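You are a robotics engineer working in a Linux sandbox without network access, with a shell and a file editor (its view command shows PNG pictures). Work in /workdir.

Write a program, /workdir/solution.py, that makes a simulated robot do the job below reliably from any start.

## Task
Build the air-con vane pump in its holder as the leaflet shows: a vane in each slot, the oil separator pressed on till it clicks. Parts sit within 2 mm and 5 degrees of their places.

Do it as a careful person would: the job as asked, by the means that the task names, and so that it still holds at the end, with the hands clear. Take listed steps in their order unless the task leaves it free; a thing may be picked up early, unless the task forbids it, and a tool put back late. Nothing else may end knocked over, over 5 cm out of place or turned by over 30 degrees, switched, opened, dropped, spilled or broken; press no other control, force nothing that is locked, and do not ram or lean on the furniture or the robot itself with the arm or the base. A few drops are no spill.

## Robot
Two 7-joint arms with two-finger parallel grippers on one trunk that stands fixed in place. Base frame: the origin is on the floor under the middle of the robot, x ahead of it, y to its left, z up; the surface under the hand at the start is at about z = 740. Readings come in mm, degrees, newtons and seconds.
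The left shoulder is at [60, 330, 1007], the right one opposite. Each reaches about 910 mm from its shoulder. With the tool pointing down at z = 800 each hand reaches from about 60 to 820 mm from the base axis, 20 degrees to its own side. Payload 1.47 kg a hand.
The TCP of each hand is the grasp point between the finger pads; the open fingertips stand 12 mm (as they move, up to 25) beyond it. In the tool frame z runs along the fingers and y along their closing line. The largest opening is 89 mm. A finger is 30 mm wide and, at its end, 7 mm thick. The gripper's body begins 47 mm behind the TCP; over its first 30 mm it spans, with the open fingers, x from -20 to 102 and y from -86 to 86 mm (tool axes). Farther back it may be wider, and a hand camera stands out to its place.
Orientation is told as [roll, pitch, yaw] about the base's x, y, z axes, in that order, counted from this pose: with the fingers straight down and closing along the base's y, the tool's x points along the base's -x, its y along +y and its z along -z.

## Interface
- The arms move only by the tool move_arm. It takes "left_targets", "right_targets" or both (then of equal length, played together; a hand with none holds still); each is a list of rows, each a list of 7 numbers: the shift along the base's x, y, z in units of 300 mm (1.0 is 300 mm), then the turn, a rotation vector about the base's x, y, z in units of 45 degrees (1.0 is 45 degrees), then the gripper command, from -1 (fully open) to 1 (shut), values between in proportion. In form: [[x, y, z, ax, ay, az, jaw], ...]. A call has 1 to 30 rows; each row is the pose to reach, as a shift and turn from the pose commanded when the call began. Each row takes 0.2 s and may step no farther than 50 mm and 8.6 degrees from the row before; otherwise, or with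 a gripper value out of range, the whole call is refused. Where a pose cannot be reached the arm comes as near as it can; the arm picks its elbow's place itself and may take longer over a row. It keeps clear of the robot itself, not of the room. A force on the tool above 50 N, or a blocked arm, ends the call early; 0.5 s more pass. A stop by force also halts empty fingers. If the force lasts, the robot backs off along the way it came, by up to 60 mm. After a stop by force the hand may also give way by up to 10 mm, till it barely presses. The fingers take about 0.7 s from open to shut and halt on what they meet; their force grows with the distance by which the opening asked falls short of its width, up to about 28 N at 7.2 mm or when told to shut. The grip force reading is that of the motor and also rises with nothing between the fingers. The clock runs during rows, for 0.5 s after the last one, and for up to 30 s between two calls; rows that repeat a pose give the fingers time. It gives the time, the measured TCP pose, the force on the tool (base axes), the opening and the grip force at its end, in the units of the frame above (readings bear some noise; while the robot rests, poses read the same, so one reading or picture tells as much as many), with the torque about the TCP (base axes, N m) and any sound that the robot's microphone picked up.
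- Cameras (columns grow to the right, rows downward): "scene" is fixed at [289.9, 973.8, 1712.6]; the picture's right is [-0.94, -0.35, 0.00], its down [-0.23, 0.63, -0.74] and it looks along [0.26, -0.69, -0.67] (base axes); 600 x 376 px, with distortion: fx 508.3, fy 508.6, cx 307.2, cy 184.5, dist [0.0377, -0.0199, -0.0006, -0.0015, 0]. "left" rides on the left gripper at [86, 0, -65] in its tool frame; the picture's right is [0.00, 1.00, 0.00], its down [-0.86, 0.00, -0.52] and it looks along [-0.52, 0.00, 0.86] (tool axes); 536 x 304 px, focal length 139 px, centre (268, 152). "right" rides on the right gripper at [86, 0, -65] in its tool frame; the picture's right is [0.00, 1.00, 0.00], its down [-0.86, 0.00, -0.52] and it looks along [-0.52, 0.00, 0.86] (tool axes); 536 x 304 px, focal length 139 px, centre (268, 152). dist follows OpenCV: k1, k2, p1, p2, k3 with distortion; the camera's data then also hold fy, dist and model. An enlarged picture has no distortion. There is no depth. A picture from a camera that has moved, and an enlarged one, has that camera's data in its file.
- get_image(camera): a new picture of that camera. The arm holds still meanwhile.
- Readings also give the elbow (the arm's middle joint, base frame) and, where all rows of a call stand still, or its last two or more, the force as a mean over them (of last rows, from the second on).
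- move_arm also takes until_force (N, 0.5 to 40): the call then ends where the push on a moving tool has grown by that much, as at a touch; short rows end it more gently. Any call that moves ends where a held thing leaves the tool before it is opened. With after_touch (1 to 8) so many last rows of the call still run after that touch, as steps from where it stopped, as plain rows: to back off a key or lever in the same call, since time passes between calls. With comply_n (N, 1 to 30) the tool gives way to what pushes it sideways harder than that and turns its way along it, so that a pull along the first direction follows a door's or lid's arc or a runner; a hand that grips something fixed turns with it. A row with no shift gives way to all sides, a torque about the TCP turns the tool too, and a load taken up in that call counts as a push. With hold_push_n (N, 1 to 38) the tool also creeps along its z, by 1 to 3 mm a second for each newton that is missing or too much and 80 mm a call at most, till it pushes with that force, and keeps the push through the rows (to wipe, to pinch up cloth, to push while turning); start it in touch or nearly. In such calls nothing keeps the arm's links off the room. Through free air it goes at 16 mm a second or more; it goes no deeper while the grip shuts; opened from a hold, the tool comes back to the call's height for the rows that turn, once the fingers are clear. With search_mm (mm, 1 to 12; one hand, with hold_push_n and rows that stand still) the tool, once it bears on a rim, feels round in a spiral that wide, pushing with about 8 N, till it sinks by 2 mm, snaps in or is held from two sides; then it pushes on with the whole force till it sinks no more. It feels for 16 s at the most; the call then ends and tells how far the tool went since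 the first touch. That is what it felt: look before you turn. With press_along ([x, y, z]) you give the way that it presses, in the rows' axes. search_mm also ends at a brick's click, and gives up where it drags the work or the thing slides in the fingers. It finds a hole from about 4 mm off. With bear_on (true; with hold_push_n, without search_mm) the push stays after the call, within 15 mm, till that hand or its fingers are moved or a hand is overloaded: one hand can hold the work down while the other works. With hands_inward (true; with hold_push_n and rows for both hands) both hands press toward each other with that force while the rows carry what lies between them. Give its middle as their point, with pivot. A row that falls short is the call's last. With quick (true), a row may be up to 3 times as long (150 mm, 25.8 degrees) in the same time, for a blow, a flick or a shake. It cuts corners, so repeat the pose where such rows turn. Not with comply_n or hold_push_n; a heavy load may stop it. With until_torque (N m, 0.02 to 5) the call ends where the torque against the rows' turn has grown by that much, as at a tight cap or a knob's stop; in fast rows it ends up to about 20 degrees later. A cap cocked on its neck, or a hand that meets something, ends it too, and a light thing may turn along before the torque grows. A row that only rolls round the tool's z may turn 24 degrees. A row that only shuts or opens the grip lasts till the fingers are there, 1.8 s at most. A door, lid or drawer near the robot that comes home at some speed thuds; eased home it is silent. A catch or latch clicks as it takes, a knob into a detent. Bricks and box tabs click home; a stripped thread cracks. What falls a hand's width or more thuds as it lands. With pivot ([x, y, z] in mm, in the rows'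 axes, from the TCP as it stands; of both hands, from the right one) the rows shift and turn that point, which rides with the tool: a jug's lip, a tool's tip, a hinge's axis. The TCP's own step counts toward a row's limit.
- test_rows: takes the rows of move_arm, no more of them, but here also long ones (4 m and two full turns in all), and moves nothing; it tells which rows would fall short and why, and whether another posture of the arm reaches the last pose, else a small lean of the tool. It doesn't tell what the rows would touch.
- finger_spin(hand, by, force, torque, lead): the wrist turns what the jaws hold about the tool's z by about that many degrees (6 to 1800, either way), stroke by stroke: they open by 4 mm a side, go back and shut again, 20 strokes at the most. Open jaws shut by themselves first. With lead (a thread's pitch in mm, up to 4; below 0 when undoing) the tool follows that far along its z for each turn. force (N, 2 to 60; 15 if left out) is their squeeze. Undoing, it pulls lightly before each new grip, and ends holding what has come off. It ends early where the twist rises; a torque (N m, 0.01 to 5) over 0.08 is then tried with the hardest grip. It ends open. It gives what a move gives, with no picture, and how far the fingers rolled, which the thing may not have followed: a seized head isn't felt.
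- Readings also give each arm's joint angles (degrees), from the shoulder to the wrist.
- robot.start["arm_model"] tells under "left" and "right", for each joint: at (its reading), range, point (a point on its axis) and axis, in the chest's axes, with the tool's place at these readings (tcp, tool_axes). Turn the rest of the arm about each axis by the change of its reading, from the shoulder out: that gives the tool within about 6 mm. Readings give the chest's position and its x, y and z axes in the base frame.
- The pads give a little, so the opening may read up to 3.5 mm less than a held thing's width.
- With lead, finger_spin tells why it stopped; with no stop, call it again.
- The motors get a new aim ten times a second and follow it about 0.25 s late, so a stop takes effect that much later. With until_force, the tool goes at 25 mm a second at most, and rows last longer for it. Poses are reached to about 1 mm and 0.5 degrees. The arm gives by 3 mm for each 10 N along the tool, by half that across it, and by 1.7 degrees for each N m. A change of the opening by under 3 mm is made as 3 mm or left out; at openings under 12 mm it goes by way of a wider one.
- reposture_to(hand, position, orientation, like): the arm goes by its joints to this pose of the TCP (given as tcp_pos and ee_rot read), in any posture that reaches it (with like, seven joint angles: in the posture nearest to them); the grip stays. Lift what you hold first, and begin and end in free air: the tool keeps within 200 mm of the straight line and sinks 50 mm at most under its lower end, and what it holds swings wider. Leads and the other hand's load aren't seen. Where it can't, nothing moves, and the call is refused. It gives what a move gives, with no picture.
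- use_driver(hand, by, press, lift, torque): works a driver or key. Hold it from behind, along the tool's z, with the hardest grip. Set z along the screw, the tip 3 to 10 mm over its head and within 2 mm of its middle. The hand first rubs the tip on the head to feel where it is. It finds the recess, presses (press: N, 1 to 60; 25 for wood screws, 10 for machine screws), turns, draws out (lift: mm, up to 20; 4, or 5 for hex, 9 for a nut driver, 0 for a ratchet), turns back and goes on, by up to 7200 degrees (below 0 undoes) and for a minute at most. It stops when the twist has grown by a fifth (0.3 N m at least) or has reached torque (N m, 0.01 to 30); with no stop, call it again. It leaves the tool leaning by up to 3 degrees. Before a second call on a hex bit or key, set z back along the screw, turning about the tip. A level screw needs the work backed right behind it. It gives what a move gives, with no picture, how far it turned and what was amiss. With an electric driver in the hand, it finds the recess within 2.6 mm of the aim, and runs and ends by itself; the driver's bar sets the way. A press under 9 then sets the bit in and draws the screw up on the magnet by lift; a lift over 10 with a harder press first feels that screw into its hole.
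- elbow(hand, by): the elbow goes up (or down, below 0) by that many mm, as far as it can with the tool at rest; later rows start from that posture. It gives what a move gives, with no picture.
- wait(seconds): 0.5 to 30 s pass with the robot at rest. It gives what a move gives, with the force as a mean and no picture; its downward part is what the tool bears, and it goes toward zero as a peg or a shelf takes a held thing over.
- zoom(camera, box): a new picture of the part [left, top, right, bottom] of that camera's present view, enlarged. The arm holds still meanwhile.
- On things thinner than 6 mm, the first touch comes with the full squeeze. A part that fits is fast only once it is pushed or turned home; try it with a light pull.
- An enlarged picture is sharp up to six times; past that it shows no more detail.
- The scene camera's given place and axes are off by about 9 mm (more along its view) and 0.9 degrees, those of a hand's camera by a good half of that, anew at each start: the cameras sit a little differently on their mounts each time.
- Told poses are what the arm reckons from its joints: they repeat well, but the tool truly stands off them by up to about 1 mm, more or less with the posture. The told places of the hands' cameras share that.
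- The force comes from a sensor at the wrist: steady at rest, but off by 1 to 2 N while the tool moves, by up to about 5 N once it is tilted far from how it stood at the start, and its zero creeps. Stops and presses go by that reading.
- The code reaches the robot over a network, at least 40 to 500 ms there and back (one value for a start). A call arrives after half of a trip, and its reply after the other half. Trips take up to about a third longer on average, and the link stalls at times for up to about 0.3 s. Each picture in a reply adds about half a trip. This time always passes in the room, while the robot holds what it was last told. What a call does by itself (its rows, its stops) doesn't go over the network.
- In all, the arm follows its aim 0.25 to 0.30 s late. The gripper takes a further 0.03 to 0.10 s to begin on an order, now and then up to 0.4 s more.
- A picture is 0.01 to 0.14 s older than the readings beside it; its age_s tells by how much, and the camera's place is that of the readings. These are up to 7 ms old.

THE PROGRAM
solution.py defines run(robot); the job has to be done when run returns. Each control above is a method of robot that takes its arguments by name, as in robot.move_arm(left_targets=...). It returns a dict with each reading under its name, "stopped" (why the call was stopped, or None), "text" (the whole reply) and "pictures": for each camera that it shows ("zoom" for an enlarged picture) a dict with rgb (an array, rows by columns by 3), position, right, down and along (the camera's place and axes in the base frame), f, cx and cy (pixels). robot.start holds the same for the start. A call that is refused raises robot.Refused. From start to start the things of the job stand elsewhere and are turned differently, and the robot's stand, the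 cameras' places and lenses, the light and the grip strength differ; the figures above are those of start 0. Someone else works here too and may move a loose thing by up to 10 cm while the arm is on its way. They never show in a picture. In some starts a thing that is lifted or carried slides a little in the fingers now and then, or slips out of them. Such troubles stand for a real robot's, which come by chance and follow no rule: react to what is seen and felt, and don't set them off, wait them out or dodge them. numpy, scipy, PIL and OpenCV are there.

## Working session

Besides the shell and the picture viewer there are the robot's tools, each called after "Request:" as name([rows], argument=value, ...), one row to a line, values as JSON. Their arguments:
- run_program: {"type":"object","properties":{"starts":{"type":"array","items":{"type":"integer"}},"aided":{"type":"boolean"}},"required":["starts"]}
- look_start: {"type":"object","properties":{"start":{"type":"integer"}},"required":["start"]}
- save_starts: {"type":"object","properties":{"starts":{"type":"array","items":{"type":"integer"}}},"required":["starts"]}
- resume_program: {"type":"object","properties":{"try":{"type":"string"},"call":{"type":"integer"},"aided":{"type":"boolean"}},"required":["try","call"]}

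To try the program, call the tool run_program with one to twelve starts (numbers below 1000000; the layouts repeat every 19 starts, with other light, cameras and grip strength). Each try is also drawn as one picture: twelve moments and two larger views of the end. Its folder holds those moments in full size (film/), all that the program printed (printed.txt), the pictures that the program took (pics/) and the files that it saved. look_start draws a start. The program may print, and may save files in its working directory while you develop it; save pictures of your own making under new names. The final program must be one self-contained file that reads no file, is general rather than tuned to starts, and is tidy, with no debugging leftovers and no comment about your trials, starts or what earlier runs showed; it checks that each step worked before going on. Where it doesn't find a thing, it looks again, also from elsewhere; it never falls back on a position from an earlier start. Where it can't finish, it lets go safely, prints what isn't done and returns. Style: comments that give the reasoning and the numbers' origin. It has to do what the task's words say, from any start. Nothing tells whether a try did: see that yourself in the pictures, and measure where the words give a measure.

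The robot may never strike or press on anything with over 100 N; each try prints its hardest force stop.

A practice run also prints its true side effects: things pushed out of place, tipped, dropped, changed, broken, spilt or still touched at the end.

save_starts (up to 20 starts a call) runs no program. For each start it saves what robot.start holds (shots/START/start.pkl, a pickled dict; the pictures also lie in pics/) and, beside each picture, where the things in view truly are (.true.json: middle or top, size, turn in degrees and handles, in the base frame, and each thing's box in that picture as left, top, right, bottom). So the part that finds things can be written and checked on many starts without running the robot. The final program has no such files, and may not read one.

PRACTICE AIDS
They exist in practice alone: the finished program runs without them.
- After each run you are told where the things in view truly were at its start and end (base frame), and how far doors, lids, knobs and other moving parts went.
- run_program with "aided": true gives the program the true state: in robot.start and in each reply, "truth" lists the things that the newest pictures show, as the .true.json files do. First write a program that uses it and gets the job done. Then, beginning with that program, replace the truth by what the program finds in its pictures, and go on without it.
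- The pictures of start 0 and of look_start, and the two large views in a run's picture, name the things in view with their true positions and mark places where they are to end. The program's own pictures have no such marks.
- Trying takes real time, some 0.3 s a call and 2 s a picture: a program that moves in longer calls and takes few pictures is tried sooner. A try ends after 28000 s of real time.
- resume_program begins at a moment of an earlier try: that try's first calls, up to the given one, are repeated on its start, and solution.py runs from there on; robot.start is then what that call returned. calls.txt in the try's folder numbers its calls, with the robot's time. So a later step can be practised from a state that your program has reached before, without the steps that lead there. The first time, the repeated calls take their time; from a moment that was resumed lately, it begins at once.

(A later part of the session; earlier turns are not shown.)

```bash
cd /workdir; cat src/a_geometry.py src/b_vision.py
```

```text
"""Builds the air-con vane pump in its holder, in the order of the leaflet:
two dowel pins, cylinder, rotor, five vanes, rear plate, oil separator.

Every part goes through the same cycle: find it, measure its pose by fitting the edges of its
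model to enlarged pictures of a hand camera, choose a hand and a grasp that suit both its present
and its final place, measure it again in the fingers, feel it home, and look whether it sits.

Lengths are in mm, angles in degrees, forces in N. A pose is a 4 x 4 matrix. The sizes of the
parts, the board and the gripper were measured in rectified pictures of the hand cameras.
"""
import itertools

import cv2
import numpy as np
from scipy import ndimage
from scipy.spatial.transform import Rotation

UP = np.array([0.0, 0.0, 1.0])


class Trouble(Exception):
    """A step didn't work; the caller may try it another way."""


# ------------------------------------------------------------------------------------------------
# Poses
# ------------------------------------------------------------------------------------------------

def rot(vector):
    """Rotation matrix of a rotation vector."""
    return cv2.Rodrigues(np.radians(np.asarray(vector, float)))[0]


def rot_vector(matrix):
    return np.degrees(Rotation.from_matrix(matrix[:3, :3]).as_rotvec())


def pose(place=(0, 0, 0), axes=None):
    result = np.eye(4)
    result[:3, 3] = place
    if axes is not None:
        result[:3, :3] = axes
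    return result


def spun(angle):
    """Pose that is only turned about z."""
    return pose(axes=rot([0, 0, angle]))


def inverse(frame):
    return pose(-frame[:3, :3].T @ frame[:3, 3], frame[:3, :3].T)


def apply(frame, points):
    return np.asarray(points, float) @ frame[:3, :3].T + frame[:3, 3]


def shifted(frame, shift):
    return pose(frame[:3, 3] + shift, frame[:3, :3])


def raised(frame, height):
    return shifted(frame, height * UP)


def nudged(frame, change, about=(0, 0, 0)):
    """The frame shifted by change[:3] and turned by change[3:] about one of its own points."""
    pivot, axes = apply(frame, about), rot(change[3:6]) @ frame[:3, :3]
    return pose(pivot + change[:3] - axes @ about, axes)


def length(vector):
    return float(np.linalg.norm(vector))


def unit(vectors):
    vectors = np.asarray(vectors, float)
    return vectors / np.maximum(np.linalg.norm(vectors, axis=-1, keepdims=True), 1e-9)


def heading(angle):
    return np.array([np.cos(np.radians(angle)), np.sin(np.radians(angle)), 0.0])


def bearing(vector):
    return float(np.degrees(np.arctan2(vector[1], vector[0])))


def angle_between(first, second):
    return float(np.degrees(np.arccos(np.clip(unit(first) @ unit(second), -1, 1))))


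def swing(first, second):
    """Rotation vector of the shortest turn from one direction to another."""
    return unit(np.cross(first, second)) * angle_between(first, second)


def wrapped(angle, period=360.0):
    return (angle + period / 2) % period - period / 2


# ------------------------------------------------------------------------------------------------
# Models: solids (for what hides or touches what) and edges (for fitting to pictures)
# ------------------------------------------------------------------------------------------------

class Round:
    """Upright round or oval cylinder."""

    def __init__(self, radius, bottom, top, at=(0, 0), radius_y=None):
        self.radius, self.bottom, self.top, self.at = radius, bottom, top, np.array(at, float)
        self.radius_y = radius_y or radius

    def distance(self, points):
        x, y = points[..., 0] - self.at[0], points[..., 1] - self.at[1]
        across = np.hypot(x, y * (self.radius / self.radius_y)) - self.radius
        along = np.maximum(self.bottom - points[..., 2], points[..., 2] - self.top)
        return np.where((across > 0) & (along > 0), np.hypot(across, along), np.maximum(across, along))

    def edges(self, step):
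        return np.vstack([circle(self.radius, z, self.at, self.radius_y, step) for z in (self.bottom, self.top)])


class Box:
    def __init__(self, x, y, z, frame=None):
        self.low, self.high = np.sort(np.array([x, y, z], float), axis=1).T
        self.frame = np.eye(4) if frame is None else frame

    def distance(self, points):
        local = apply(inverse(self.frame), points)
        out = np.maximum(self.low - local, local - self.high)
        return np.linalg.norm(np.maximum(out, 0), axis=-1) + np.minimum(out.max(axis=-1), 0)

    def corners(self):
        return apply(self.frame, list(itertools.product(*zip(self.low, self.high))))

    def edges(self, step):
        corners = self.corners()
        return np.vstack([segment(corners[i], corners[i | bit], step)
                          for i in range(8) for bit in (1, 2, 4) if not i & bit])


def circle(radius, z, at=(0, 0), radius_y=None, step=1.6):
    """Samples of a level edge: rows of a point and the edge's direction there."""
    radius_y = radius_y or radius
    t = np.linspace(0, 2 * np.pi, max(20, int(2 * np.pi * radius / step)), endpoint=False)
    points = np.c_[at[0] + radius * np.cos(t), at[1] + radius_y * np.sin(t), np.full(len(t), z)]
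    return np.c_[points, unit(np.c_[-radius * np.sin(t), radius_y * np.cos(t), 0 * t])]


def segment(start, end, step=1.2):
    start, end = np.array(start, float), np.array(end, float)
    count = max(3, int(length(end - start) / step))
    points = start + np.outer((np.arange(count) + 0.5) / count, end - start)
    return np.c_[points, np.tile(unit(end - start), (count, 1))]


def moved_edges(frame, edges):
    return np.c_[apply(frame, edges[:, :3]), edges[:, 3:] @ frame[:3, :3].T]


class Shape:
    """A rigid thing. `marks` are the edges that tell its turn about z, which repeats every
    `period` degrees; the outline of each of the `walls` depends on where it is seen from."""

    def __init__(self, solids, hollows=(), edges=(), marks=(), walls=(), period=None):
        self.solids, self.hollows, self.walls, self.period = solids, hollows, walls, period
        self.plain = np.vstack([np.empty((0, 6)), *edges])
        self.marks = np.vstack([np.empty((0, 6)), *marks])
        self.points = np.vstack([self.plain, self.marks])[:, :3]
        self.middle = (self.points.min(axis=0) + self.points.max(axis=0)) / 2
        self.size = float(np.linalg.norm(self.points - self.middle, axis=1).max())

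    def distance(self, points):
        result = np.min([solid.distance(points) for solid in self.solids], axis=0)
        for hollow in self.hollows:
            result = np.maximum(result, -hollow.distance(points))
        return result

    def edges(self, eye, kind="all"):
        if kind == "marks":
            return self.marks
        rows = [self.plain, self.marks] if kind == "all" else [self.plain]
        for wall in self.walls:
            to_eye = eye[:2] - wall.at
            if length(to_eye) > 2 * wall.radius:
                aside = np.degrees(np.arccos(wall.radius / length(to_eye)))
                for sign in (-1, 1):
                    foot = np.r_[wall.at, 0] + wall.radius * heading(bearing(to_eye) + sign * aside)
                    rows.append(segment(foot + (wall.bottom + 1) * UP, foot + (wall.top - 1) * UP))
        return np.vstack(rows)


# The pump's frame lies in the middle of the front head's top face. Its x runs through the two
# pin holes, away from the robot. Each part's own frame lies in the middle of its underside.
BOARD_Z, TABLE_Z = -46.0, -58.0
BOARD_X, BOARD_Y = (-120.0, 180.0), (-275.0, 275.0)
PIN_HOLES = [(38.0, 0.0), (-38.0, 0.0)]
PIN_CUPS = [(-15.0, 115.0), (-70.0, 115.0)]
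VANE_BLOCKS = [(-50.0, -100.0 - 38.0 * k) for k in range(5)]
SPARE_STAND = (105.0, 150.0)
SLOT_ANGLES = [72.0 * k for k in range(5)]


def countersunk(radius, z, at=(0, 0), chamfer=0.9):
    return np.vstack([circle(radius + chamfer, z, at), circle(radius, z - chamfer, at)])


def rotor_marks():
    """Each of the five slots is 4.5 wide, 5.7 at its chamfered mouth."""
    rows = []
    for angle, side in itertools.product(SLOT_ANGLES, (-1, 1)):
        slot = [segment([9.5, side * 2.85, 76], [24.5, side * 2.85, 76]),
                segment([9.5, side * 2.25, 75.4], [24.5, side * 2.25, 75.4]),
                segment([24.9, side * 2.25, 41], [24.9, side * 2.25, 75], 3)]
        rows.append(moved_edges(spun(angle), np.vstack(slot)))
    return rows


HEAD = Shape(
    [Round(46, -16, 0), Round(35, BOARD_Z, -16)],
    [Round(7.2, -50, 5)] + [Round(3.2, -10, 5, at) for at in PIN_HOLES],
    edges=[circle(46, -0.4), countersunk(7.2, 0)],
    marks=[countersunk(3.2, 0, at) for at in PIN_HOLES], period=180)
PIN = Shape(
    [Round(3, 0, 54)],
    edges=[circle(2.3, 54), circle(3, 53.2), circle(3, 0.8), circle(2.3, 0)], walls=[Round(3, 0, 54)])
CYLINDER = Shape(
    [Round(46, 0, 36)],
    [Round(25.6, -5, 41, radius_y=30.3)] + [Round(3.2, -5, 41, at) for at in PIN_HOLES],
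    edges=[circle(45.7, 35.9), circle(46, 0.4, step=3)],
    marks=[circle(26.0, 36, radius_y=30.7)] + [countersunk(3.2, 36, at, 0.7) for at in PIN_HOLES],
    walls=[Round(46, 0, 36)], period=180)
ROTOR = Shape(
    [Round(7, 0, 94), Round(25, 40, 76)],
    [Box((9.4, 30), (-2.3, 2.3), (35, 80), spun(angle)) for angle in SLOT_ANGLES],
    edges=[circle(25, 76, step=1.2), circle(25, 40, step=2), circle(5.8, 94), circle(7, 92.8), circle(7, 1.2)],
    marks=rotor_marks(), walls=[Round(7, 0, 40), Round(25, 40, 76), Round(7, 76, 94)], period=72)
VANE_BOX = Box((-7.5, 7.5), (-2, 2), (0, 35.5))
VANE = Shape([VANE_BOX], edges=[VANE_BOX.edges(0.9)])
PLATE = Shape(
    [Round(46, 0, 12), Round(16, 12, 26)],
    [Round(7.2, -5, 31)] + [Round(3.2, -5, 31, at) for at in PIN_HOLES],
    edges=[circle(45.8, 11.8), circle(46, 0.4, step=3), circle(15.8, 25.9), circle(16, 12), circle(7.1, 26)],
    marks=[circle(3.0, 12, at) for at in PIN_HOLES], walls=[Round(46, 0, 12), Round(16, 12, 26)], period=180)
SEPARATOR = Shape(
    [Round(20, 0, 25), Round(17, 25, 28), Round(5, 28, 36)],
    [Round(16.2, -5, 14), Round(3, 30, 41)],
    edges=[circle(20, 0.3), circle(16.5, 0), circle(20, 25), circle(17, 28), circle(4.9, 35.9), circle(3, 36)],
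    walls=[Round(20, 0, 25), Round(5, 28, 36)])
CUP = Shape([Round(11.5, 0, 16)], [Round(3.5, 0, 21)], edges=[circle(11.5, 16, step=1)])
BLOCK_BOX = Box((-13.1, 13.1), (-7.1, 7.1), (0, 10))
BLOCK = Shape([BLOCK_BOX], [Box((-8, 8), (-2.5, 2.5), (0, 15))], edges=[BLOCK_BOX.edges(1.2)])
STAND = Shape([Round(15.5, 0, 40)], [Round(7.4, 0, 45)], edges=[circle(15.5, 40), circle(15.5, 0)])
BOARD_BOX = Box(BOARD_X, BOARD_Y, (TABLE_Z, BOARD_Z))
BOARD = Shape([BOARD_BOX], edges=[BOARD_BOX.edges(6)])
# The leaflet leans back from just behind the board.
LEAFLET_BOX = Box((0, 60), (-225, 225), (0, 340), pose([192, 0, TABLE_Z], rot([0, 37, 0])))
LEAFLET = Shape([LEAFLET_BOX], edges=[LEAFLET_BOX.edges(15)])
# The part of the table where loose things can lie.
TABLE_BOX = Box((-385, 420), (-500, 560), (TABLE_Z - 60, TABLE_Z))
TABLE = Shape([TABLE_BOX], edges=[TABLE_BOX.edges(200)])


class Thing:
    def __init__(self, name, shape, frame=None):
        self.name, self.shape, self.pose = name, shape, frame

    def middle(self):
        return apply(self.pose, self.shape.middle)

    def points(self):
        return apply(self.pose, self.shape.points)

    def distance(self, points):
        return self.shape.distance(apply(inverse(self.pose), points))


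# The gripper, in the tool frame.
WIDEST = 88.8


def fingertip(gap):
    """How far the fingertips stand beyond the TCP. They ride on links of 55 mm, which point
    straight ahead at an opening of 18 mm (found by touching the table)."""
    return 25.2 - 55 + np.sqrt(55 ** 2 - ((gap - 18) / 2) ** 2)


def gripper_boxes(gap):
    tip, boxes = fingertip(gap), []
    for side in (-1, 1):
        for half_width, outer, back, front in ((15, 7, 40, 0), (8, 14, 40, 7), (15, 22, 56, 38),
                                               (9, 32, 70, 50), (9, 44, 100, 57)):
            boxes.append(Box((-half_width, half_width), (side * gap / 2, side * (gap / 2 + outer)),
                             (tip - back, tip - front)))
    body = Box((-34, 34), (-55, 55), (-160, -46))
    back_box = Box((-64, -34), (-25, 25), (-128, -78))
    wrist = Box((-48, 48), (-48, 48), (-290, -160))
    camera = Box((34, 115), (-22, 22), (-125, -54))
    return boxes + [body, back_box, wrist, camera]


def gripper(tool, gap):
    boxes = gripper_boxes(gap)
    outline = [np.c_[box.corners(), np.zeros((8, 3))] for box in boxes]
    outline += [boxes[0].edges(5), boxes[5].edges(5)]
    return Thing("gripper", Shape(boxes, edges=outline), tool)


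def clearance(mover, things, enough=30.0):
    """Least distance between one thing and some others; from `enough` on it isn't told exactly."""
    least, own = enough, mover.points()
    low, high = own.min(axis=0) - enough, own.max(axis=0) + enough
    for thing in things:
        theirs = thing.points()
        if (theirs.min(axis=0) > high).any() or (theirs.max(axis=0) < low).any():
            continue
        least = min(least, thing.distance(own).min(), mover.distance(theirs[::2]).min())
    return least


# ------------------------------------------------------------------------------------------------
# Measuring poses in pictures
# ------------------------------------------------------------------------------------------------

# A hand camera's nominal place on the tool; its true place is measured at the start.
NOMINAL_MOUNT = pose([86.3, 0, -64.6], rot([0, -31.15, 0]) @ rot([0, 0, 90]))
PICTURE, FOCAL = np.array([536.0, 304.0]), 138.8
# Nothing but the camera's own housing is nearer to it than this.
OWN_HOUSING = 45.0
RAY_STEPS = np.cumsum(np.minimum(0.9 * 1.13 ** np.arange(52), 3.0))

# ln(R/G) and ln(G/B) of the things in view, counted from grey; shade hardly changes them.
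GREY, BRASS, WOOD, RED = range(4)
COLOURS = np.array([[0.0, 0.0], [0.15, 0.53], [0.13, 0.245], [0.555, 0.145]], np.float32)


def tints(rgb):
    tone = np.log(cv2.GaussianBlur(rgb.astype(np.float32), (0, 0), 0.8) + 8)
    return tone[..., :2] - tone[..., 1:]


class View:
    """A picture of a hand camera, with the tool's pose and opening at that moment."""

    def __init__(self, picture, arm):
        self.rgb, self.f = picture["rgb"], picture["f"]
        self.centre = np.array([picture["cx"], picture["cy"]]) - 0.5
        self.arm, self.gap = arm, arm.gap
        # The camera's axes are told more finely than the tool's angles.
        axes = Rotation.from_matrix(np.c_[picture["right"], picture["down"], picture["along"]])
        self.tool = pose(arm.tool[:3, 3], axes.as_matrix() @ NOMINAL_MOUNT[:3, :3].T)
        # On a log scale an edge is as strong in the shade as in the light.
        self.tone = np.log(cv2.GaussianBlur(self.rgb.astype(np.float32), (0, 0), 0.7) + 25)
        self.slopes = [cv2.Sobel(self.tone, cv2.CV_32F, *order) / 8 for order in ((1, 0), (0, 1))]
        self.grain = max(float(np.median(np.linalg.norm(self.slopes[0], axis=2))), 0.006)
        self.edge_maps = {}

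    def camera(self):
        return self.tool @ self.arm.mount

    def pixels(self, seen):
        """Columns and rows of points that are given in the camera's frame."""
        return self.centre + self.f * seen[..., :2] / np.maximum(seen[..., 2:], 1.0)

    def project(self, points):
        return self.pixels(apply(inverse(self.camera()), points))

    def on_level(self, pixels, height):
        """Where the rays through these pixels meet a level plane."""
        camera, slopes = self.camera(), (np.asarray(pixels, float) - self.centre) / self.f
        rays = np.concatenate([slopes, np.ones_like(slopes[..., :1])], axis=-1) @ camera[:3, :3].T
        return camera[:3, 3] + rays * (height - camera[2, 3]) / np.minimum(rays[..., 2:], -0.05)

    def outline(self, things):
        """Mask of the pixels that these things cover."""
        mask = np.zeros(self.rgb.shape[:2], np.uint8)
        for thing in things:
            for solid in thing.shape.solids:
                seen = apply(inverse(self.camera()) @ thing.pose, solid.edges(3)[:, :3])
                pixels = self.pixels(seen[seen[:, 2] > OWN_HOUSING])
                if len(pixels):
                    cv2.fillConvexPoly(mask, cv2.convexHull(np.round(pixels).astype(np.int32)), 1)
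        return mask > 0

    def colours(self):
        """For each pixel the nearest of the COLOURS."""
        tint = tints(self.rgb) - self.arm.cast
        return np.linalg.norm(tint[:, :, None] - COLOURS, axis=3).argmin(axis=2)

    def inside(self, pixels, border=4):
        return ((pixels > border) & (pixels < PICTURE - 1 - border)).all(axis=-1)

    def edge_map(self, tolerance):
        """For eight directions: whether an edge of that direction lies near each pixel."""
        if tolerance not in self.edge_maps:
            across = [heading(22.5 * k) for k in range(8)]
            slope = np.array([np.linalg.norm(self.slopes[0] * n[0] + self.slopes[1] * n[1], axis=2)
                              for n in across], np.float32)
            strength = slope ** 2 / (slope ** 2 + (5 * self.grain) ** 2) * (slope / (slope.max(axis=0) + 1e-6)) ** 6
            self.edge_maps[tolerance] = ndimage.gaussian_filter(
                ndimage.maximum_filter(strength, (1, tolerance, tolerance)), (0, tolerance / 3, tolerance / 3))
        return self.edge_maps[tolerance]

    def nearest_edges(self, pixels, normals, reach):
        """Looks along each normal for the picture's edge: how far off it is, and how clear."""
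        steps = np.arange(-reach - 2, reach + 2.01, 0.5)
        line = pixels[:, None] + steps[None, :, None] * normals[:, None]
        along = normals[:, None, ::-1] * [1, -1]
        profile = 0
        for aside in (-1.5, 0, 1.5):
            where = (line + aside * along).astype(np.float32)
            profile = profile + cv2.remap(self.tone, where[..., 0], where[..., 1], cv2.INTER_LINEAR,
                                          borderMode=cv2.BORDER_REPLICATE)
        slope = np.linalg.norm(ndimage.gaussian_filter1d(profile, 1.2, axis=1, order=1), axis=2) * 2 / 3
        clear = slope ** 2 / (slope ** 2 + (4 * self.grain) ** 2)
        peak = np.zeros(slope.shape, bool)
        peak[:, 3:-3] = (slope[:, 3:-3] >= slope[:, 2:-4]) & (slope[:, 3:-3] > slope[:, 4:-2])
        merit = peak * clear * slope ** 0.3 * np.exp(-0.5 * (steps / reach) ** 2)
        row, best = np.arange(len(pixels)), np.clip(merit.argmax(axis=1), 1, len(steps) - 2)
        before, at, after = (slope[row, best + k] for k in (-1, 0, 1))
        offset = steps[best] + np.clip(0.25 * (before - after) / np.minimum(before - 2 * at + after, -1e-9), -0.5, 0.5)
        return offset, peak[row, best] * clear[row, best]


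def hidden(eye, points, things):
    """Which of the points can't be seen from the eye: each ray is walked through the solids."""
    result = np.zeros(len(points), bool)
    if not len(points):
        return result
    rays = points[:, None] + unit(eye - points)[:, None] * RAY_STEPS[None, :, None]
    rays[RAY_STEPS > np.linalg.norm(eye - points, axis=1)[:, None] - OWN_HOUSING] = 1e4
    for thing in things:
        near = (np.linalg.norm(rays - thing.middle(), axis=2) < thing.shape.size + 2) & ~result[:, None]
        if near.any():
            result[np.nonzero(near)[0][thing.distance(rays[near]) < -0.3]] = True
    return result


def visible_edges(view, thing, others=(), kind="all", most=700):
    """The thing's edges, in its own frame, that the view should show."""
    eye = view.camera()[:3, 3]
    edges = thing.shape.edges(apply(inverse(thing.pose), eye), kind)
    edges = edges[::1 + len(edges) // most]
    edges = edges[view.inside(view.project(apply(thing.pose, edges[:, :3])))]
    blockers = [thing, gripper(view.tool, view.gap), *(other for other in others if other is not thing)]
    return edges[~hidden(eye, apply(thing.pose, edges[:, :3]), blockers)]


def edge_normals(view, seen_from, edges):
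    pixels = view.pixels(apply(seen_from, edges[:, :3]))
    along = unit(view.pixels(apply(seen_from, edges[:, :3] + 0.1 * edges[:, 3:])) - pixels)
    return pixels, along[:, ::-1] * [1, -1]


def edge_score(view, frame, edges, shifts, tolerance):
    """For each shift of the frame: the sum of the picture's edge strength along these edges."""
    if not len(edges):
        return np.zeros(len(shifts))
    normals = edge_normals(view, inverse(view.camera()) @ frame, edges)[1]
    direction = np.round(np.degrees(np.arctan2(normals[:, 1], normals[:, 0])) / 22.5).astype(int) % 8
    pixels = view.project(apply(frame, edges[:, :3])[None] + shifts[:, None])
    column, row = np.moveaxis(np.clip(np.round(pixels), 0, PICTURE - 1).astype(int), -1, 0)
    return (view.edge_map(tolerance)[direction, row, column] * view.inside(pixels)).sum(axis=1)


def scan(views, shape, frames, span, others=(), kind="plain", step=1.5):
    """Slides each frame over a level square; gives (score, best place) for each, best first."""
    ticks = np.arange(-(span // step), span // step + 1) * step
    shifts = np.array([(x, y, 0) for x in ticks for y in ticks])
    found = []
    for frame in frames:
        total, count = np.zeros(len(shifts)), 0
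        for view in views:
            edges = visible_edges(view, Thing("", shape, frame), others, kind, most=300)
            scale = view.f / length(apply(frame, shape.middle) - view.camera()[:3, 3])
            total += edge_score(view, frame, edges, shifts, 1 + 2 * max(1, int(round(0.6 * step * scale))))
            count += len(edges)
        found.append((total.max() / (count + 10), shifted(frame, shifts[total.argmax()])))
    return sorted(found, key=lambda entry: -entry[0])


def best_turn(views, shape, frame, others=()):
    """The frame, turned about its z till the shape's marks lie on edges."""
    if not shape.period:
        return frame
    turns = [frame @ spun(angle) for angle in np.arange(0, shape.period, 2.5)]
    return scan(views, shape, turns, 0, others, "marks", step=1.0)[0][1]


def fit_edges(terms, sigma, reaches):
    """Least squares on the distances between model edges and picture edges.

    Each term is (view, edges, function from the unknowns to the model's pose in the camera's
    frame). The unknowns start at 0 and are expected within sigma. The search for edges narrows
    by `reaches` (pixels). Gives the unknowns and the share of the edges that the pictures confirm."""
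    sigma = np.array(sigma, float)
    x, free = np.zeros(len(sigma)), np.nonzero(sigma)[0]
    terms = [term for term in terms if len(term[1]) > 5]
    if not terms:
        return x, 0.0
    for reach in reaches:
        found = []
        for view, edges, place in terms:
            pixels, normals = edge_normals(view, place(x), edges)
            offset, clear = view.nearest_edges(pixels, normals, reach)
            found.append((pixels + offset[:, None] * normals, normals, clear * view.inside(pixels)))
        clear = np.concatenate([entry[2] for entry in found])

        def misses(values):
            return np.concatenate([((view.pixels(apply(place(values), edges[:, :3])) - goal) * normals).sum(axis=1)
                                   for (view, edges, place), (goal, normals, _) in zip(terms, found)])

        miss = misses(x)
        slopes = np.zeros((len(miss), len(free)))
        for column, index in enumerate(free):
            slopes[:, column] = (misses(x + 0.01 * np.eye(len(x))[index]) - miss) / 0.01
        for _ in range(4):
            # Neighbouring samples err alike, so each counts only in part against the expectation.
            weight = 0.3 * clear / (1 + (miss / (0.4 * reach)) ** 2) ** 2
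            step = -np.linalg.solve(slopes.T @ (slopes * weight[:, None]) + np.diag(sigma[free] ** -2),
                                    slopes.T @ (weight * miss) + x[free] / sigma[free] ** 2)
            x[free] += step
            miss = miss + slopes @ step
    return x, float(np.mean(clear * (np.abs(miss) < 1.0)))


def refine(views, things, sigma, others=(), reaches=(6, 4, 3, 2, 1.5, 1.5), axes=None):
    """Moves the things, as one body, onto their edges. sigma holds three shifts and three turns,
    along `axes` (the base's unless given). Gives the first thing's new pose and the confirmed share."""
    first, axes = things[0], np.eye(3) if axes is None else axes

    def moved(x):
        return nudged(first.pose, np.r_[axes @ x[:3], axes @ x[3:]], first.shape.middle)

    terms = []
    for view, thing in itertools.product(views, things):
        edges = visible_edges(view, thing, {*others, *things})
        edges = moved_edges(inverse(first.pose) @ thing.pose, edges)
        terms.append((view, edges, lambda x, to_camera=inverse(view.camera()): to_camera @ moved(x)))
    x, share = fit_edges(terms, sigma, reaches)
    return moved(x), share
```

```bash
cd /workdir; cat src/c_arm.py src/d_find.py src/e_plan.py
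```

```text
# ------------------------------------------------------------------------------------------------
# One arm
# ------------------------------------------------------------------------------------------------

FINGERS_DOWN = np.diag([-1.0, 1.0, -1.0])
# From the arm model: shoulder to wrist is 649 mm when stretched, and the wrist lies 247 mm
# behind the TCP and 76 mm beside the tool's axis.
ARM_LENGTH, WRIST_BACK, WRIST_ASIDE = 649.0, 247.0, 76.0
# The last joint has 350 degrees, counted from where the camera faces the shoulder.
WRIST_TURN = 335.0


def tool_axes(yaw, lean=(0, 0, 0)):
    return rot(lean) @ rot([0, 0, yaw]) @ FINGERS_DOWN


def lean_and_yaw(tool):
    lean = swing(-UP, tool[:3, 2])
    return lean, bearing(-(rot(-lean) @ tool[:3, 0]))


class Arm:
    def __init__(self, robot, side):
        self.robot, self.side, self.sign = robot, side, 1 if side == "left" else -1
        self.shoulder = np.array([60.0, 330.0 * self.sign, 1007.0])
        self.mount, self.cast = NOMINAL_MOUNT, np.zeros(2, np.float32)
        self.held, self.grasp, self.parked = None, None, False
        self.read(robot.start)
        self.aim, self.jaw = self.tool, 1 - 2 * min(self.gap / WIDEST, 1)

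    def read(self, reply):
        def value(name):
            return np.array(reply[f"{self.side}_{name}"], float)

        angles = Rotation.from_euler("xyz", value("ee_rot"), degrees=True).as_matrix()
        self.tool = pose(value("tcp_pos"), angles @ FINGERS_DOWN)
        self.force, self.torque = value("force"), value("wrist_torque")
        self.gap, self.joints = float(value("finger_gap")), value("joint angles")
        self.text, self.stopped = reply["text"], reply["stopped"]
        if self.held:
            self.held.pose = self.tool @ self.grasp

    def rest(self, seconds=0.5):
        self.read(self.robot.wait(seconds=seconds))

    # What the arm can reach

    def azimuth(self, tool):
        return bearing(apply(tool, [0, 0, -WRIST_BACK]) - self.shoulder)

    def wrist_turn(self, tool):
        return self.sign * (lean_and_yaw(tool)[1] - self.azimuth(tool)) % 360

    def spare_reach(self, tool):
        local = apply(inverse(tool), self.shoulder)
        return ARM_LENGTH - np.hypot(length(local[:2]) - WRIST_ASIDE, local[2] + WRIST_BACK)

    def reaches(self, tool, spare=10.0):
        return self.spare_reach(tool) > spare and 5 < self.wrist_turn(tool) < WRIST_TURN

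    # Moving

    def play(self, frames, **options):
        """Sends tool poses as rows; tells whether all of them were carried out."""
        for first in range(0, len(frames), 20):
            start, part = self.aim, frames[first:first + 20]
            rows = [[*((frame[:3, 3] - start[:3, 3]) / 300), *(rot_vector(frame @ inverse(start)) / 45), self.jaw]
                    for frame in part]
            self.read(self.robot.move_arm(**{f"{self.side}_targets": np.array(rows).tolist()}, **options))
            self.aim = part[-1]
            off = length(self.aim[:3, 3] - self.tool[:3, 3]) - 0.35 * length(self.force)
            if self.stopped or off > 3 or length(rot_vector(self.aim @ inverse(self.tool))) > 3:
                self.aim = self.tool
                return False
        return True

    def straight(self, goal, step=25.0, **options):
        shift, turn = goal[:3, 3] - self.aim[:3, 3], rot_vector(goal @ inverse(self.aim))
        count = int(max(length(shift) / step, length(turn) / 6)) + 1
        return self.play([nudged(self.aim, np.r_[shift, turn] * (k + 1) / count) for k in range(count)], **options)

    def settle(self, goal, within=0.3):
        """Takes out what the joints' friction leaves of a move's error."""
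        for _ in range(3):
            self.aim = self.tool
            if length(goal[:3, 3] - self.tool[:3, 3]) < within and length(rot_vector(goal @ inverse(self.tool))) < 0.35:
                break
            self.straight(goal)
        self.aim = goal

    def sweep(self, start, goal):
        """Poses from start to goal that go round the gap in the last joint's range."""
        (lean_0, yaw_0), (lean_1, _) = lean_and_yaw(start), lean_and_yaw(goal)
        turned = self.wrist_turn(start)
        turned += 360 * round((self.joints[6] + 175 - turned) / 360)
        turn = self.sign * (self.wrist_turn(goal) - turned) + wrapped(self.azimuth(goal) - self.azimuth(start))
        shift = goal[:3, 3] - start[:3, 3]
        # A row may go 50 mm and 8.6 degrees; the first and last two are shorter, to spare the grip.
        count = int(max(length(shift) / 42, (abs(turn) + length(lean_1 - lean_0)) / 8.2)) + 1
        paces = np.array([0.35, 0.7] + [1.0] * max(count - 2, 0) + [0.7, 0.35])
        return [pose(start[:3, 3] + shift * share, tool_axes(yaw_0 + turn * share, lean_0 + (lean_1 - lean_0) * share))
                for share in np.cumsum(paces) / paces.sum()]

    def raise_elbow(self):
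        """The elbow drifts sideways as the hand turns; at its highest it is clear of the room."""
        if abs(self.joints[2]) > (15 if self.side == "right" else 45):
            self.read(self.robot.elbow(hand=self.side, by=100))
            self.aim = self.tool

    def open_to(self, gap):
        jaw = 1 - 2 * gap / WIDEST
        if jaw != self.jaw:
            self.jaw = jaw
            self.play([self.aim])

    # Looking

    def look(self, points=None, margin=0.0, box=None):
        """An enlarged picture of these points and `margin` mm around them, or of a box of pixels."""
        self.rest()
        if box is None:
            seen = apply(inverse(self.tool @ self.mount), points)
            depth = np.maximum(seen[:, 2:], 20)
            pixels, around = PICTURE / 2 + FOCAL * seen[:, :2] / depth, FOCAL * margin / depth
            low, high = (pixels - around).min(axis=0), (pixels + around).max(axis=0)
            # Enlarged pictures gain detail up to six times.
            half = PICTURE / 2 * np.clip(((high - low) / PICTURE).max(), 1 / 6, 0.9)
            middle = np.clip((low + high) / 2, half, PICTURE - half)
            box = [*(middle - half), *(middle + half)]
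        reply = self.robot.zoom(camera=self.side, box=[float(edge) for edge in box])
        return View(reply["pictures"]["zoom"], self)


# ------------------------------------------------------------------------------------------------
# Recognising loose parts
# ------------------------------------------------------------------------------------------------

# How far from upright each part can lie at rest. The separator can also lie on its side, or on
# its nipple and shoulder.
RESTING_TILTS = {PIN: (90,), CYLINDER: (0,), ROTOR: (0, 90), VANE: (90,), PLATE: (0,), SEPARATOR: (0, 90, 148)}


def tilt_of(frame):
    return angle_between(frame[:3, 2], UP)


def patches(mask, least):
    """The mask's connected patches of at least so many pixels, largest first."""
    labels, count = ndimage.label(cv2.morphologyEx(mask.astype(np.uint8), cv2.MORPH_OPEN, np.ones((2, 2))))
    sizes = np.bincount(labels.ravel(), minlength=count + 1)[1:]
    return [labels == 1 + index for index in np.argsort(-sizes) if sizes[index] >= least]


def board_outline(views, height):
    """Middle, sorted side lengths and heading of the short side of the red board, or None."""
    points = []
    for view in views:
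        for patch in patches(view.colours() == RED, 300)[:3]:
            points.append(view.on_level(np.argwhere(patch)[:, ::-1], height)[:, :2])
    if not points:
        return None
    points = np.vstack(points)
    points = points[np.linalg.norm(points - np.median(points, axis=0), axis=1) < 480]
    if not len(points):
        return None
    middle, sides, angle = cv2.minAreaRect(points.astype(np.float32))
    return np.r_[middle, height], np.sort(sides), wrapped(angle + 90 * (sides[0] > sides[1]), 180)


def off_board(site, point):
    """Level distance of a point from the board's edge (below 0 on the board), and the way out."""
    local = apply(inverse(site), point)[:2]
    beyond = [local[0] - BOARD_X[1], local[1] - BOARD_Y[1], BOARD_X[0] - local[0], BOARD_Y[0] - local[1]]
    side = int(np.argmax(beyond))
    return beyond[side], site[:3, :3] @ heading(90 * side)


def ground(site, point):
    return site[2, 3] + (BOARD_Z if off_board(site, point)[0] < 0 else TABLE_Z)


def laid_down(shape, axes, point, height):
    """Pose of a shape with these axes whose middle is over the point and which rests at that height."""
    place = point - axes @ shape.middle
    return pose([place[0], place[1], height - (shape.points @ axes[2]).min()], axes)


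def resting_poses(site, shape, view, pixel):
    """The ways in which the shape could lie where the view shows something at this pixel."""
    spot = view.on_level(pixel, site[2, 3] + BOARD_Z + 15)
    beyond, way_out = off_board(site, spot)
    levels = [site[2, 3] + level for level, possible in ((BOARD_Z, beyond < 20), (TABLE_Z, beyond > -20)) if possible]
    options = []
    for tilt in RESTING_TILTS[shape]:
        for yaw in range(0, 360, 15) if tilt else [0]:
            options += [(rot([0, 0, yaw]) @ rot([tilt, 0, 0]), level) for level in levels]
        radius = shape.solids[0].radius if not tilt else 0
        if radius >= 20 and -20 < beyond < radius + 20:
            # Half on the board: its step lies between one and two radii from the low rim.
            lean = np.degrees(np.arcsin((BOARD_Z - TABLE_Z) / (1.35 * radius)))
            options.append((rot(lean * np.cross(UP, way_out)), site[2, 3] + TABLE_Z))
    frames = []
    for axes, level in options:
        frame = laid_down(shape, axes, spot, level)
        # Mostly the top faces stand out: the bright sides mirror the board.
        seen_at = (apply(frame, shape.middle)[2] + apply(frame, shape.points)[:, 2].max()) / 2
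        frames.append(laid_down(shape, axes, view.on_level(pixel, seen_at), level))
    return frames


def fit_loose(views, part, others, site):
    """Fits the part from its rough pose; gives the share of its edges that are confirmed."""
    shape = part.shape
    part.pose = best_turn(views, shape, part.pose, others)
    part.pose, share = refine(views, [part], [4, 4, 2, 5, 5, 5], others, reaches=(10, 7, 5, 3, 2))
    if tilt_of(part.pose) < 3.5 and abs(part.pose[2, 3] - ground(site, part.middle())) < 4:
        # Nothing can lean that little on a flat top.
        part.pose = nudged(part.pose, np.r_[0, 0, 0, swing(part.pose[:3, 2], UP)], shape.middle)
        part.pose[2, 3] = ground(site, part.middle())
        sigma = [2, 2, 0.5, 0, 0, 3]
    else:
        sigma = [2, 2, 1, 2, 2, 2]
    part.pose = best_turn(views, shape, part.pose, others)
    part.pose, share = refine(views, [part], sigma, others)
    return share


def recognise(view, pixel, shapes, others, site):
    """Which of the shapes lies at this pixel: (merit, thing), or None. The merit is the confirmed
    share of its edges, lessened as far as the colours disagree with its outline."""
    colours = view.colours()
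    free = ~view.outline([*others, gripper(view.tool, view.gap)])
    best = None
    for shape in shapes:
        own = colours == (BRASS if shape is SEPARATOR else GREY)
        frames = resting_poses(site, shape, view, pixel)
        for _, frame in scan([view], shape, frames, 0.4 * shape.size + 6, others, step=2.0)[:2]:
            thing = Thing("", shape, frame)
            share = fit_loose([view], thing, others, site)
            covered = view.outline([thing]) & free
            if covered.sum() < 0.4 * view.outline([thing]).sum() + 1:
                continue
            around = ndimage.binary_dilation(covered, iterations=12) & ~ndimage.binary_dilation(covered, iterations=3)
            spill = (own & around & free).sum() / max((around & free).sum(), 1)
            merit = share * min(own[covered].mean() / 0.35, 1) * (1 - spill)
            if best is None or merit > best[0]:
                best = merit, thing
    return best


# ------------------------------------------------------------------------------------------------
# Choosing a hand and a grasp
# ------------------------------------------------------------------------------------------------

# Width between the pads, and the stretch of the part's height that stays free in its place: the
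# top of a pin or vane, the cylinder's wall (it is wider than the jaws), the rotor's stub, the
# plate's hub and the separator's body.
GRIPS = {PIN: (6, 37, 53), CYLINDER: (22, 13, 36), ROTOR: (14, 78, 93), VANE: (4, 24, 35.5),
         PLATE: (32, 13.7, 26), SEPARATOR: (40, 4, 25)}
PAD_HALF_WIDTH, PAD_LENGTH = 15.0, 36.0
HOVER = 55.0


class Plan:
    """A hand, its pose in the part's frame, the openings to grip and to pass by, the part's goal,
    and how far above the goal the part is let go."""

    def __init__(self, arm, grasp, width, opening, goal, early):
        self.arm, self.grasp, self.width, self.opening, self.goal, self.early = arm, grasp, width, opening, goal, early


def holds(shape):
    """Ways to lay the pads on the part, cheapest first: (cost, tilt, place of the fingertips).
    The tool may tilt about the closing line, which lengthens the arm's reach."""
    _, low, high = GRIPS[shape]
    across = np.linspace(-7, 7, 8) if shape is VANE else [0.0]
    face = np.array([(x, z) for x in across for z in np.linspace(low, high, 16)])
    found = []
    for tilt in (0, 8, 16, 24, 32, 40, 48, 56) if shape is not CYLINDER else (0, 8, 16):
        sine, cosine = np.sin(np.radians(tilt)), np.cos(np.radians(tilt))
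        for aside in np.arange(-15, 12.1, 1.5) if shape is not CYLINDER else [0.0]:
            tip = np.array([aside, low + PAD_HALF_WIDTH * sine])
            sideways, back = (face - tip) @ [cosine, -sine], (face - tip) @ [sine, cosine]
            inside = np.minimum(PAD_HALF_WIDTH - np.abs(sideways), 4 * np.minimum(back + 0.5, PAD_LENGTH - back))
            contact = np.clip(inside / 5, 0, 1).mean()
            if contact > 0.45:
                cost = tilt + 30 * (1 - contact) + 0.2 * abs(sideways.mean())
                found += [(cost, sign * tilt, sign * tip[0], tip[1]) for sign in ((1, -1) if tilt else (1,))]
    return sorted(found)


def grasps(shape, tilt, aside, height):
    """All round the part: the tool's pose in the part's frame, and the width it will hold."""
    width, axes = GRIPS[shape][0], rot([0, tilt, 0]) @ FINGERS_DOWN
    for angle in range(0, 360, 180 if shape is VANE else 15):
        tips = [np.array([aside, 0, height])]
        if shape is CYLINDER:
            # The inner pad lies in the oval bore as a chord, with both of its edges on the wall.
            radii, along, out = np.array([25.6, 30.3]), heading(angle)[:2], heading(angle + 90)[:2]
            chord = radii ** 2 * out / length(radii * out) * np.sqrt(1 - (PAD_HALF_WIDTH * length(along / radii)) ** 2)
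            width = 46 - chord @ out
            tips = [np.array([side * chord @ along, side * (46 - width / 2), height]) for side in (1, -1)]
        for tip in tips:
            yield spun(angle) @ pose(tip - axes[:, 2] * fingertip(width), axes), width


def way_up(frame):
    """The direction in which a part is approached and lifted."""
    return frame[:3, 2] if tilt_of(frame) < 30 else UP


def choose_grasp(arms, part, goals, things, level, refused=()):
    """The cheapest plan that takes the part to one of the goals, or None. Tilt, poor contact,
    a stretched arm, much turning and close neighbours all cost. `level` is the height of travel."""
    shape, others = part.shape, [thing for thing in things if thing is not part]
    margin = 14 if shape in (PIN, VANE, CYLINDER) else 18
    strains, rooms = {}, {}

    def strain(arm, tool, frame):
        key = arm.side, np.round(tool, 2).tobytes()
        if key not in strains:
            lowest = min(apply(frame, shape.points)[:, 2].min(), tool[2, 3] - 30)
            spare = min(arm.spare_reach(raised(tool, height)) for height in (0, max(level - lowest, HOVER)))
            turn = arm.wrist_turn(tool)
            cost = 0.6 * max(30 - spare, 0) + 0.02 * max(150 - spare, 0) + 0.3 * max(abs(turn - 170) - 140, 0)
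            strains[key] = (cost if spare > 8 and 10 < turn < WRIST_TURN - 5 else np.inf), turn
        return strains[key]

    def room(arm, tool, width):
        key = arm.side, np.round(tool, 2).tobytes()
        if key not in rooms:
            near = others + [gripper(other.tool, WIDEST) for other in arms if other is not arm and other.parked]
            rooms[key] = min(clearance(gripper(tool, gap), near, 10) for gap in (width, width + margin))
        return rooms[key]

    best, least = None, np.inf
    for hold_cost, *hold in holds(shape):
        if hold_cost > least:
            break
        options = []
        for (grasp, width), arm in itertools.product(list(grasps(shape, *hold)), arms):
            pick = part.pose @ grasp
            pick_cost, pick_turn = strain(arm, pick, part.pose)
            if pick_cost == np.inf or any(arm is other and angle_between(pick[:3, 0], tool[:3, 0]) < 25
                                          and angle_between(pick[:3, 2], tool[:3, 2]) < 6 for other, tool in refused):
                continue
            pick_cost += hold_cost + 3 * arm.parked + 0.01 * abs(pick_turn - arm.wrist_turn(arm.tool))
            for goal in goals:
                put_cost, put_turn = strain(arm, goal @ grasp, goal)
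                options.append((pick_cost + put_cost + 0.03 * abs(put_turn - pick_turn), arm, grasp, width, goal))
        for cost, arm, grasp, width, goal in sorted(options, key=lambda option: option[0]):
            if cost >= least:
                break
            at_pick = room(arm, part.pose @ grasp, width)
            if at_pick < 1.0:
                continue
            # A vane slides the last part of its way alone; the fingers can't follow it.
            for early in np.arange(14, 27, 2) if shape is VANE else [0]:
                at_goal = room(arm, raised(goal @ grasp, early), width)
                total = cost + 0.7 * early + 2 * (10 - at_pick) + 2 * max(4 - at_goal, 0)
                if at_goal > 1.2 and total < least:
                    best, least = Plan(arm, grasp, width, width + margin, goal, early), total
    return best
```

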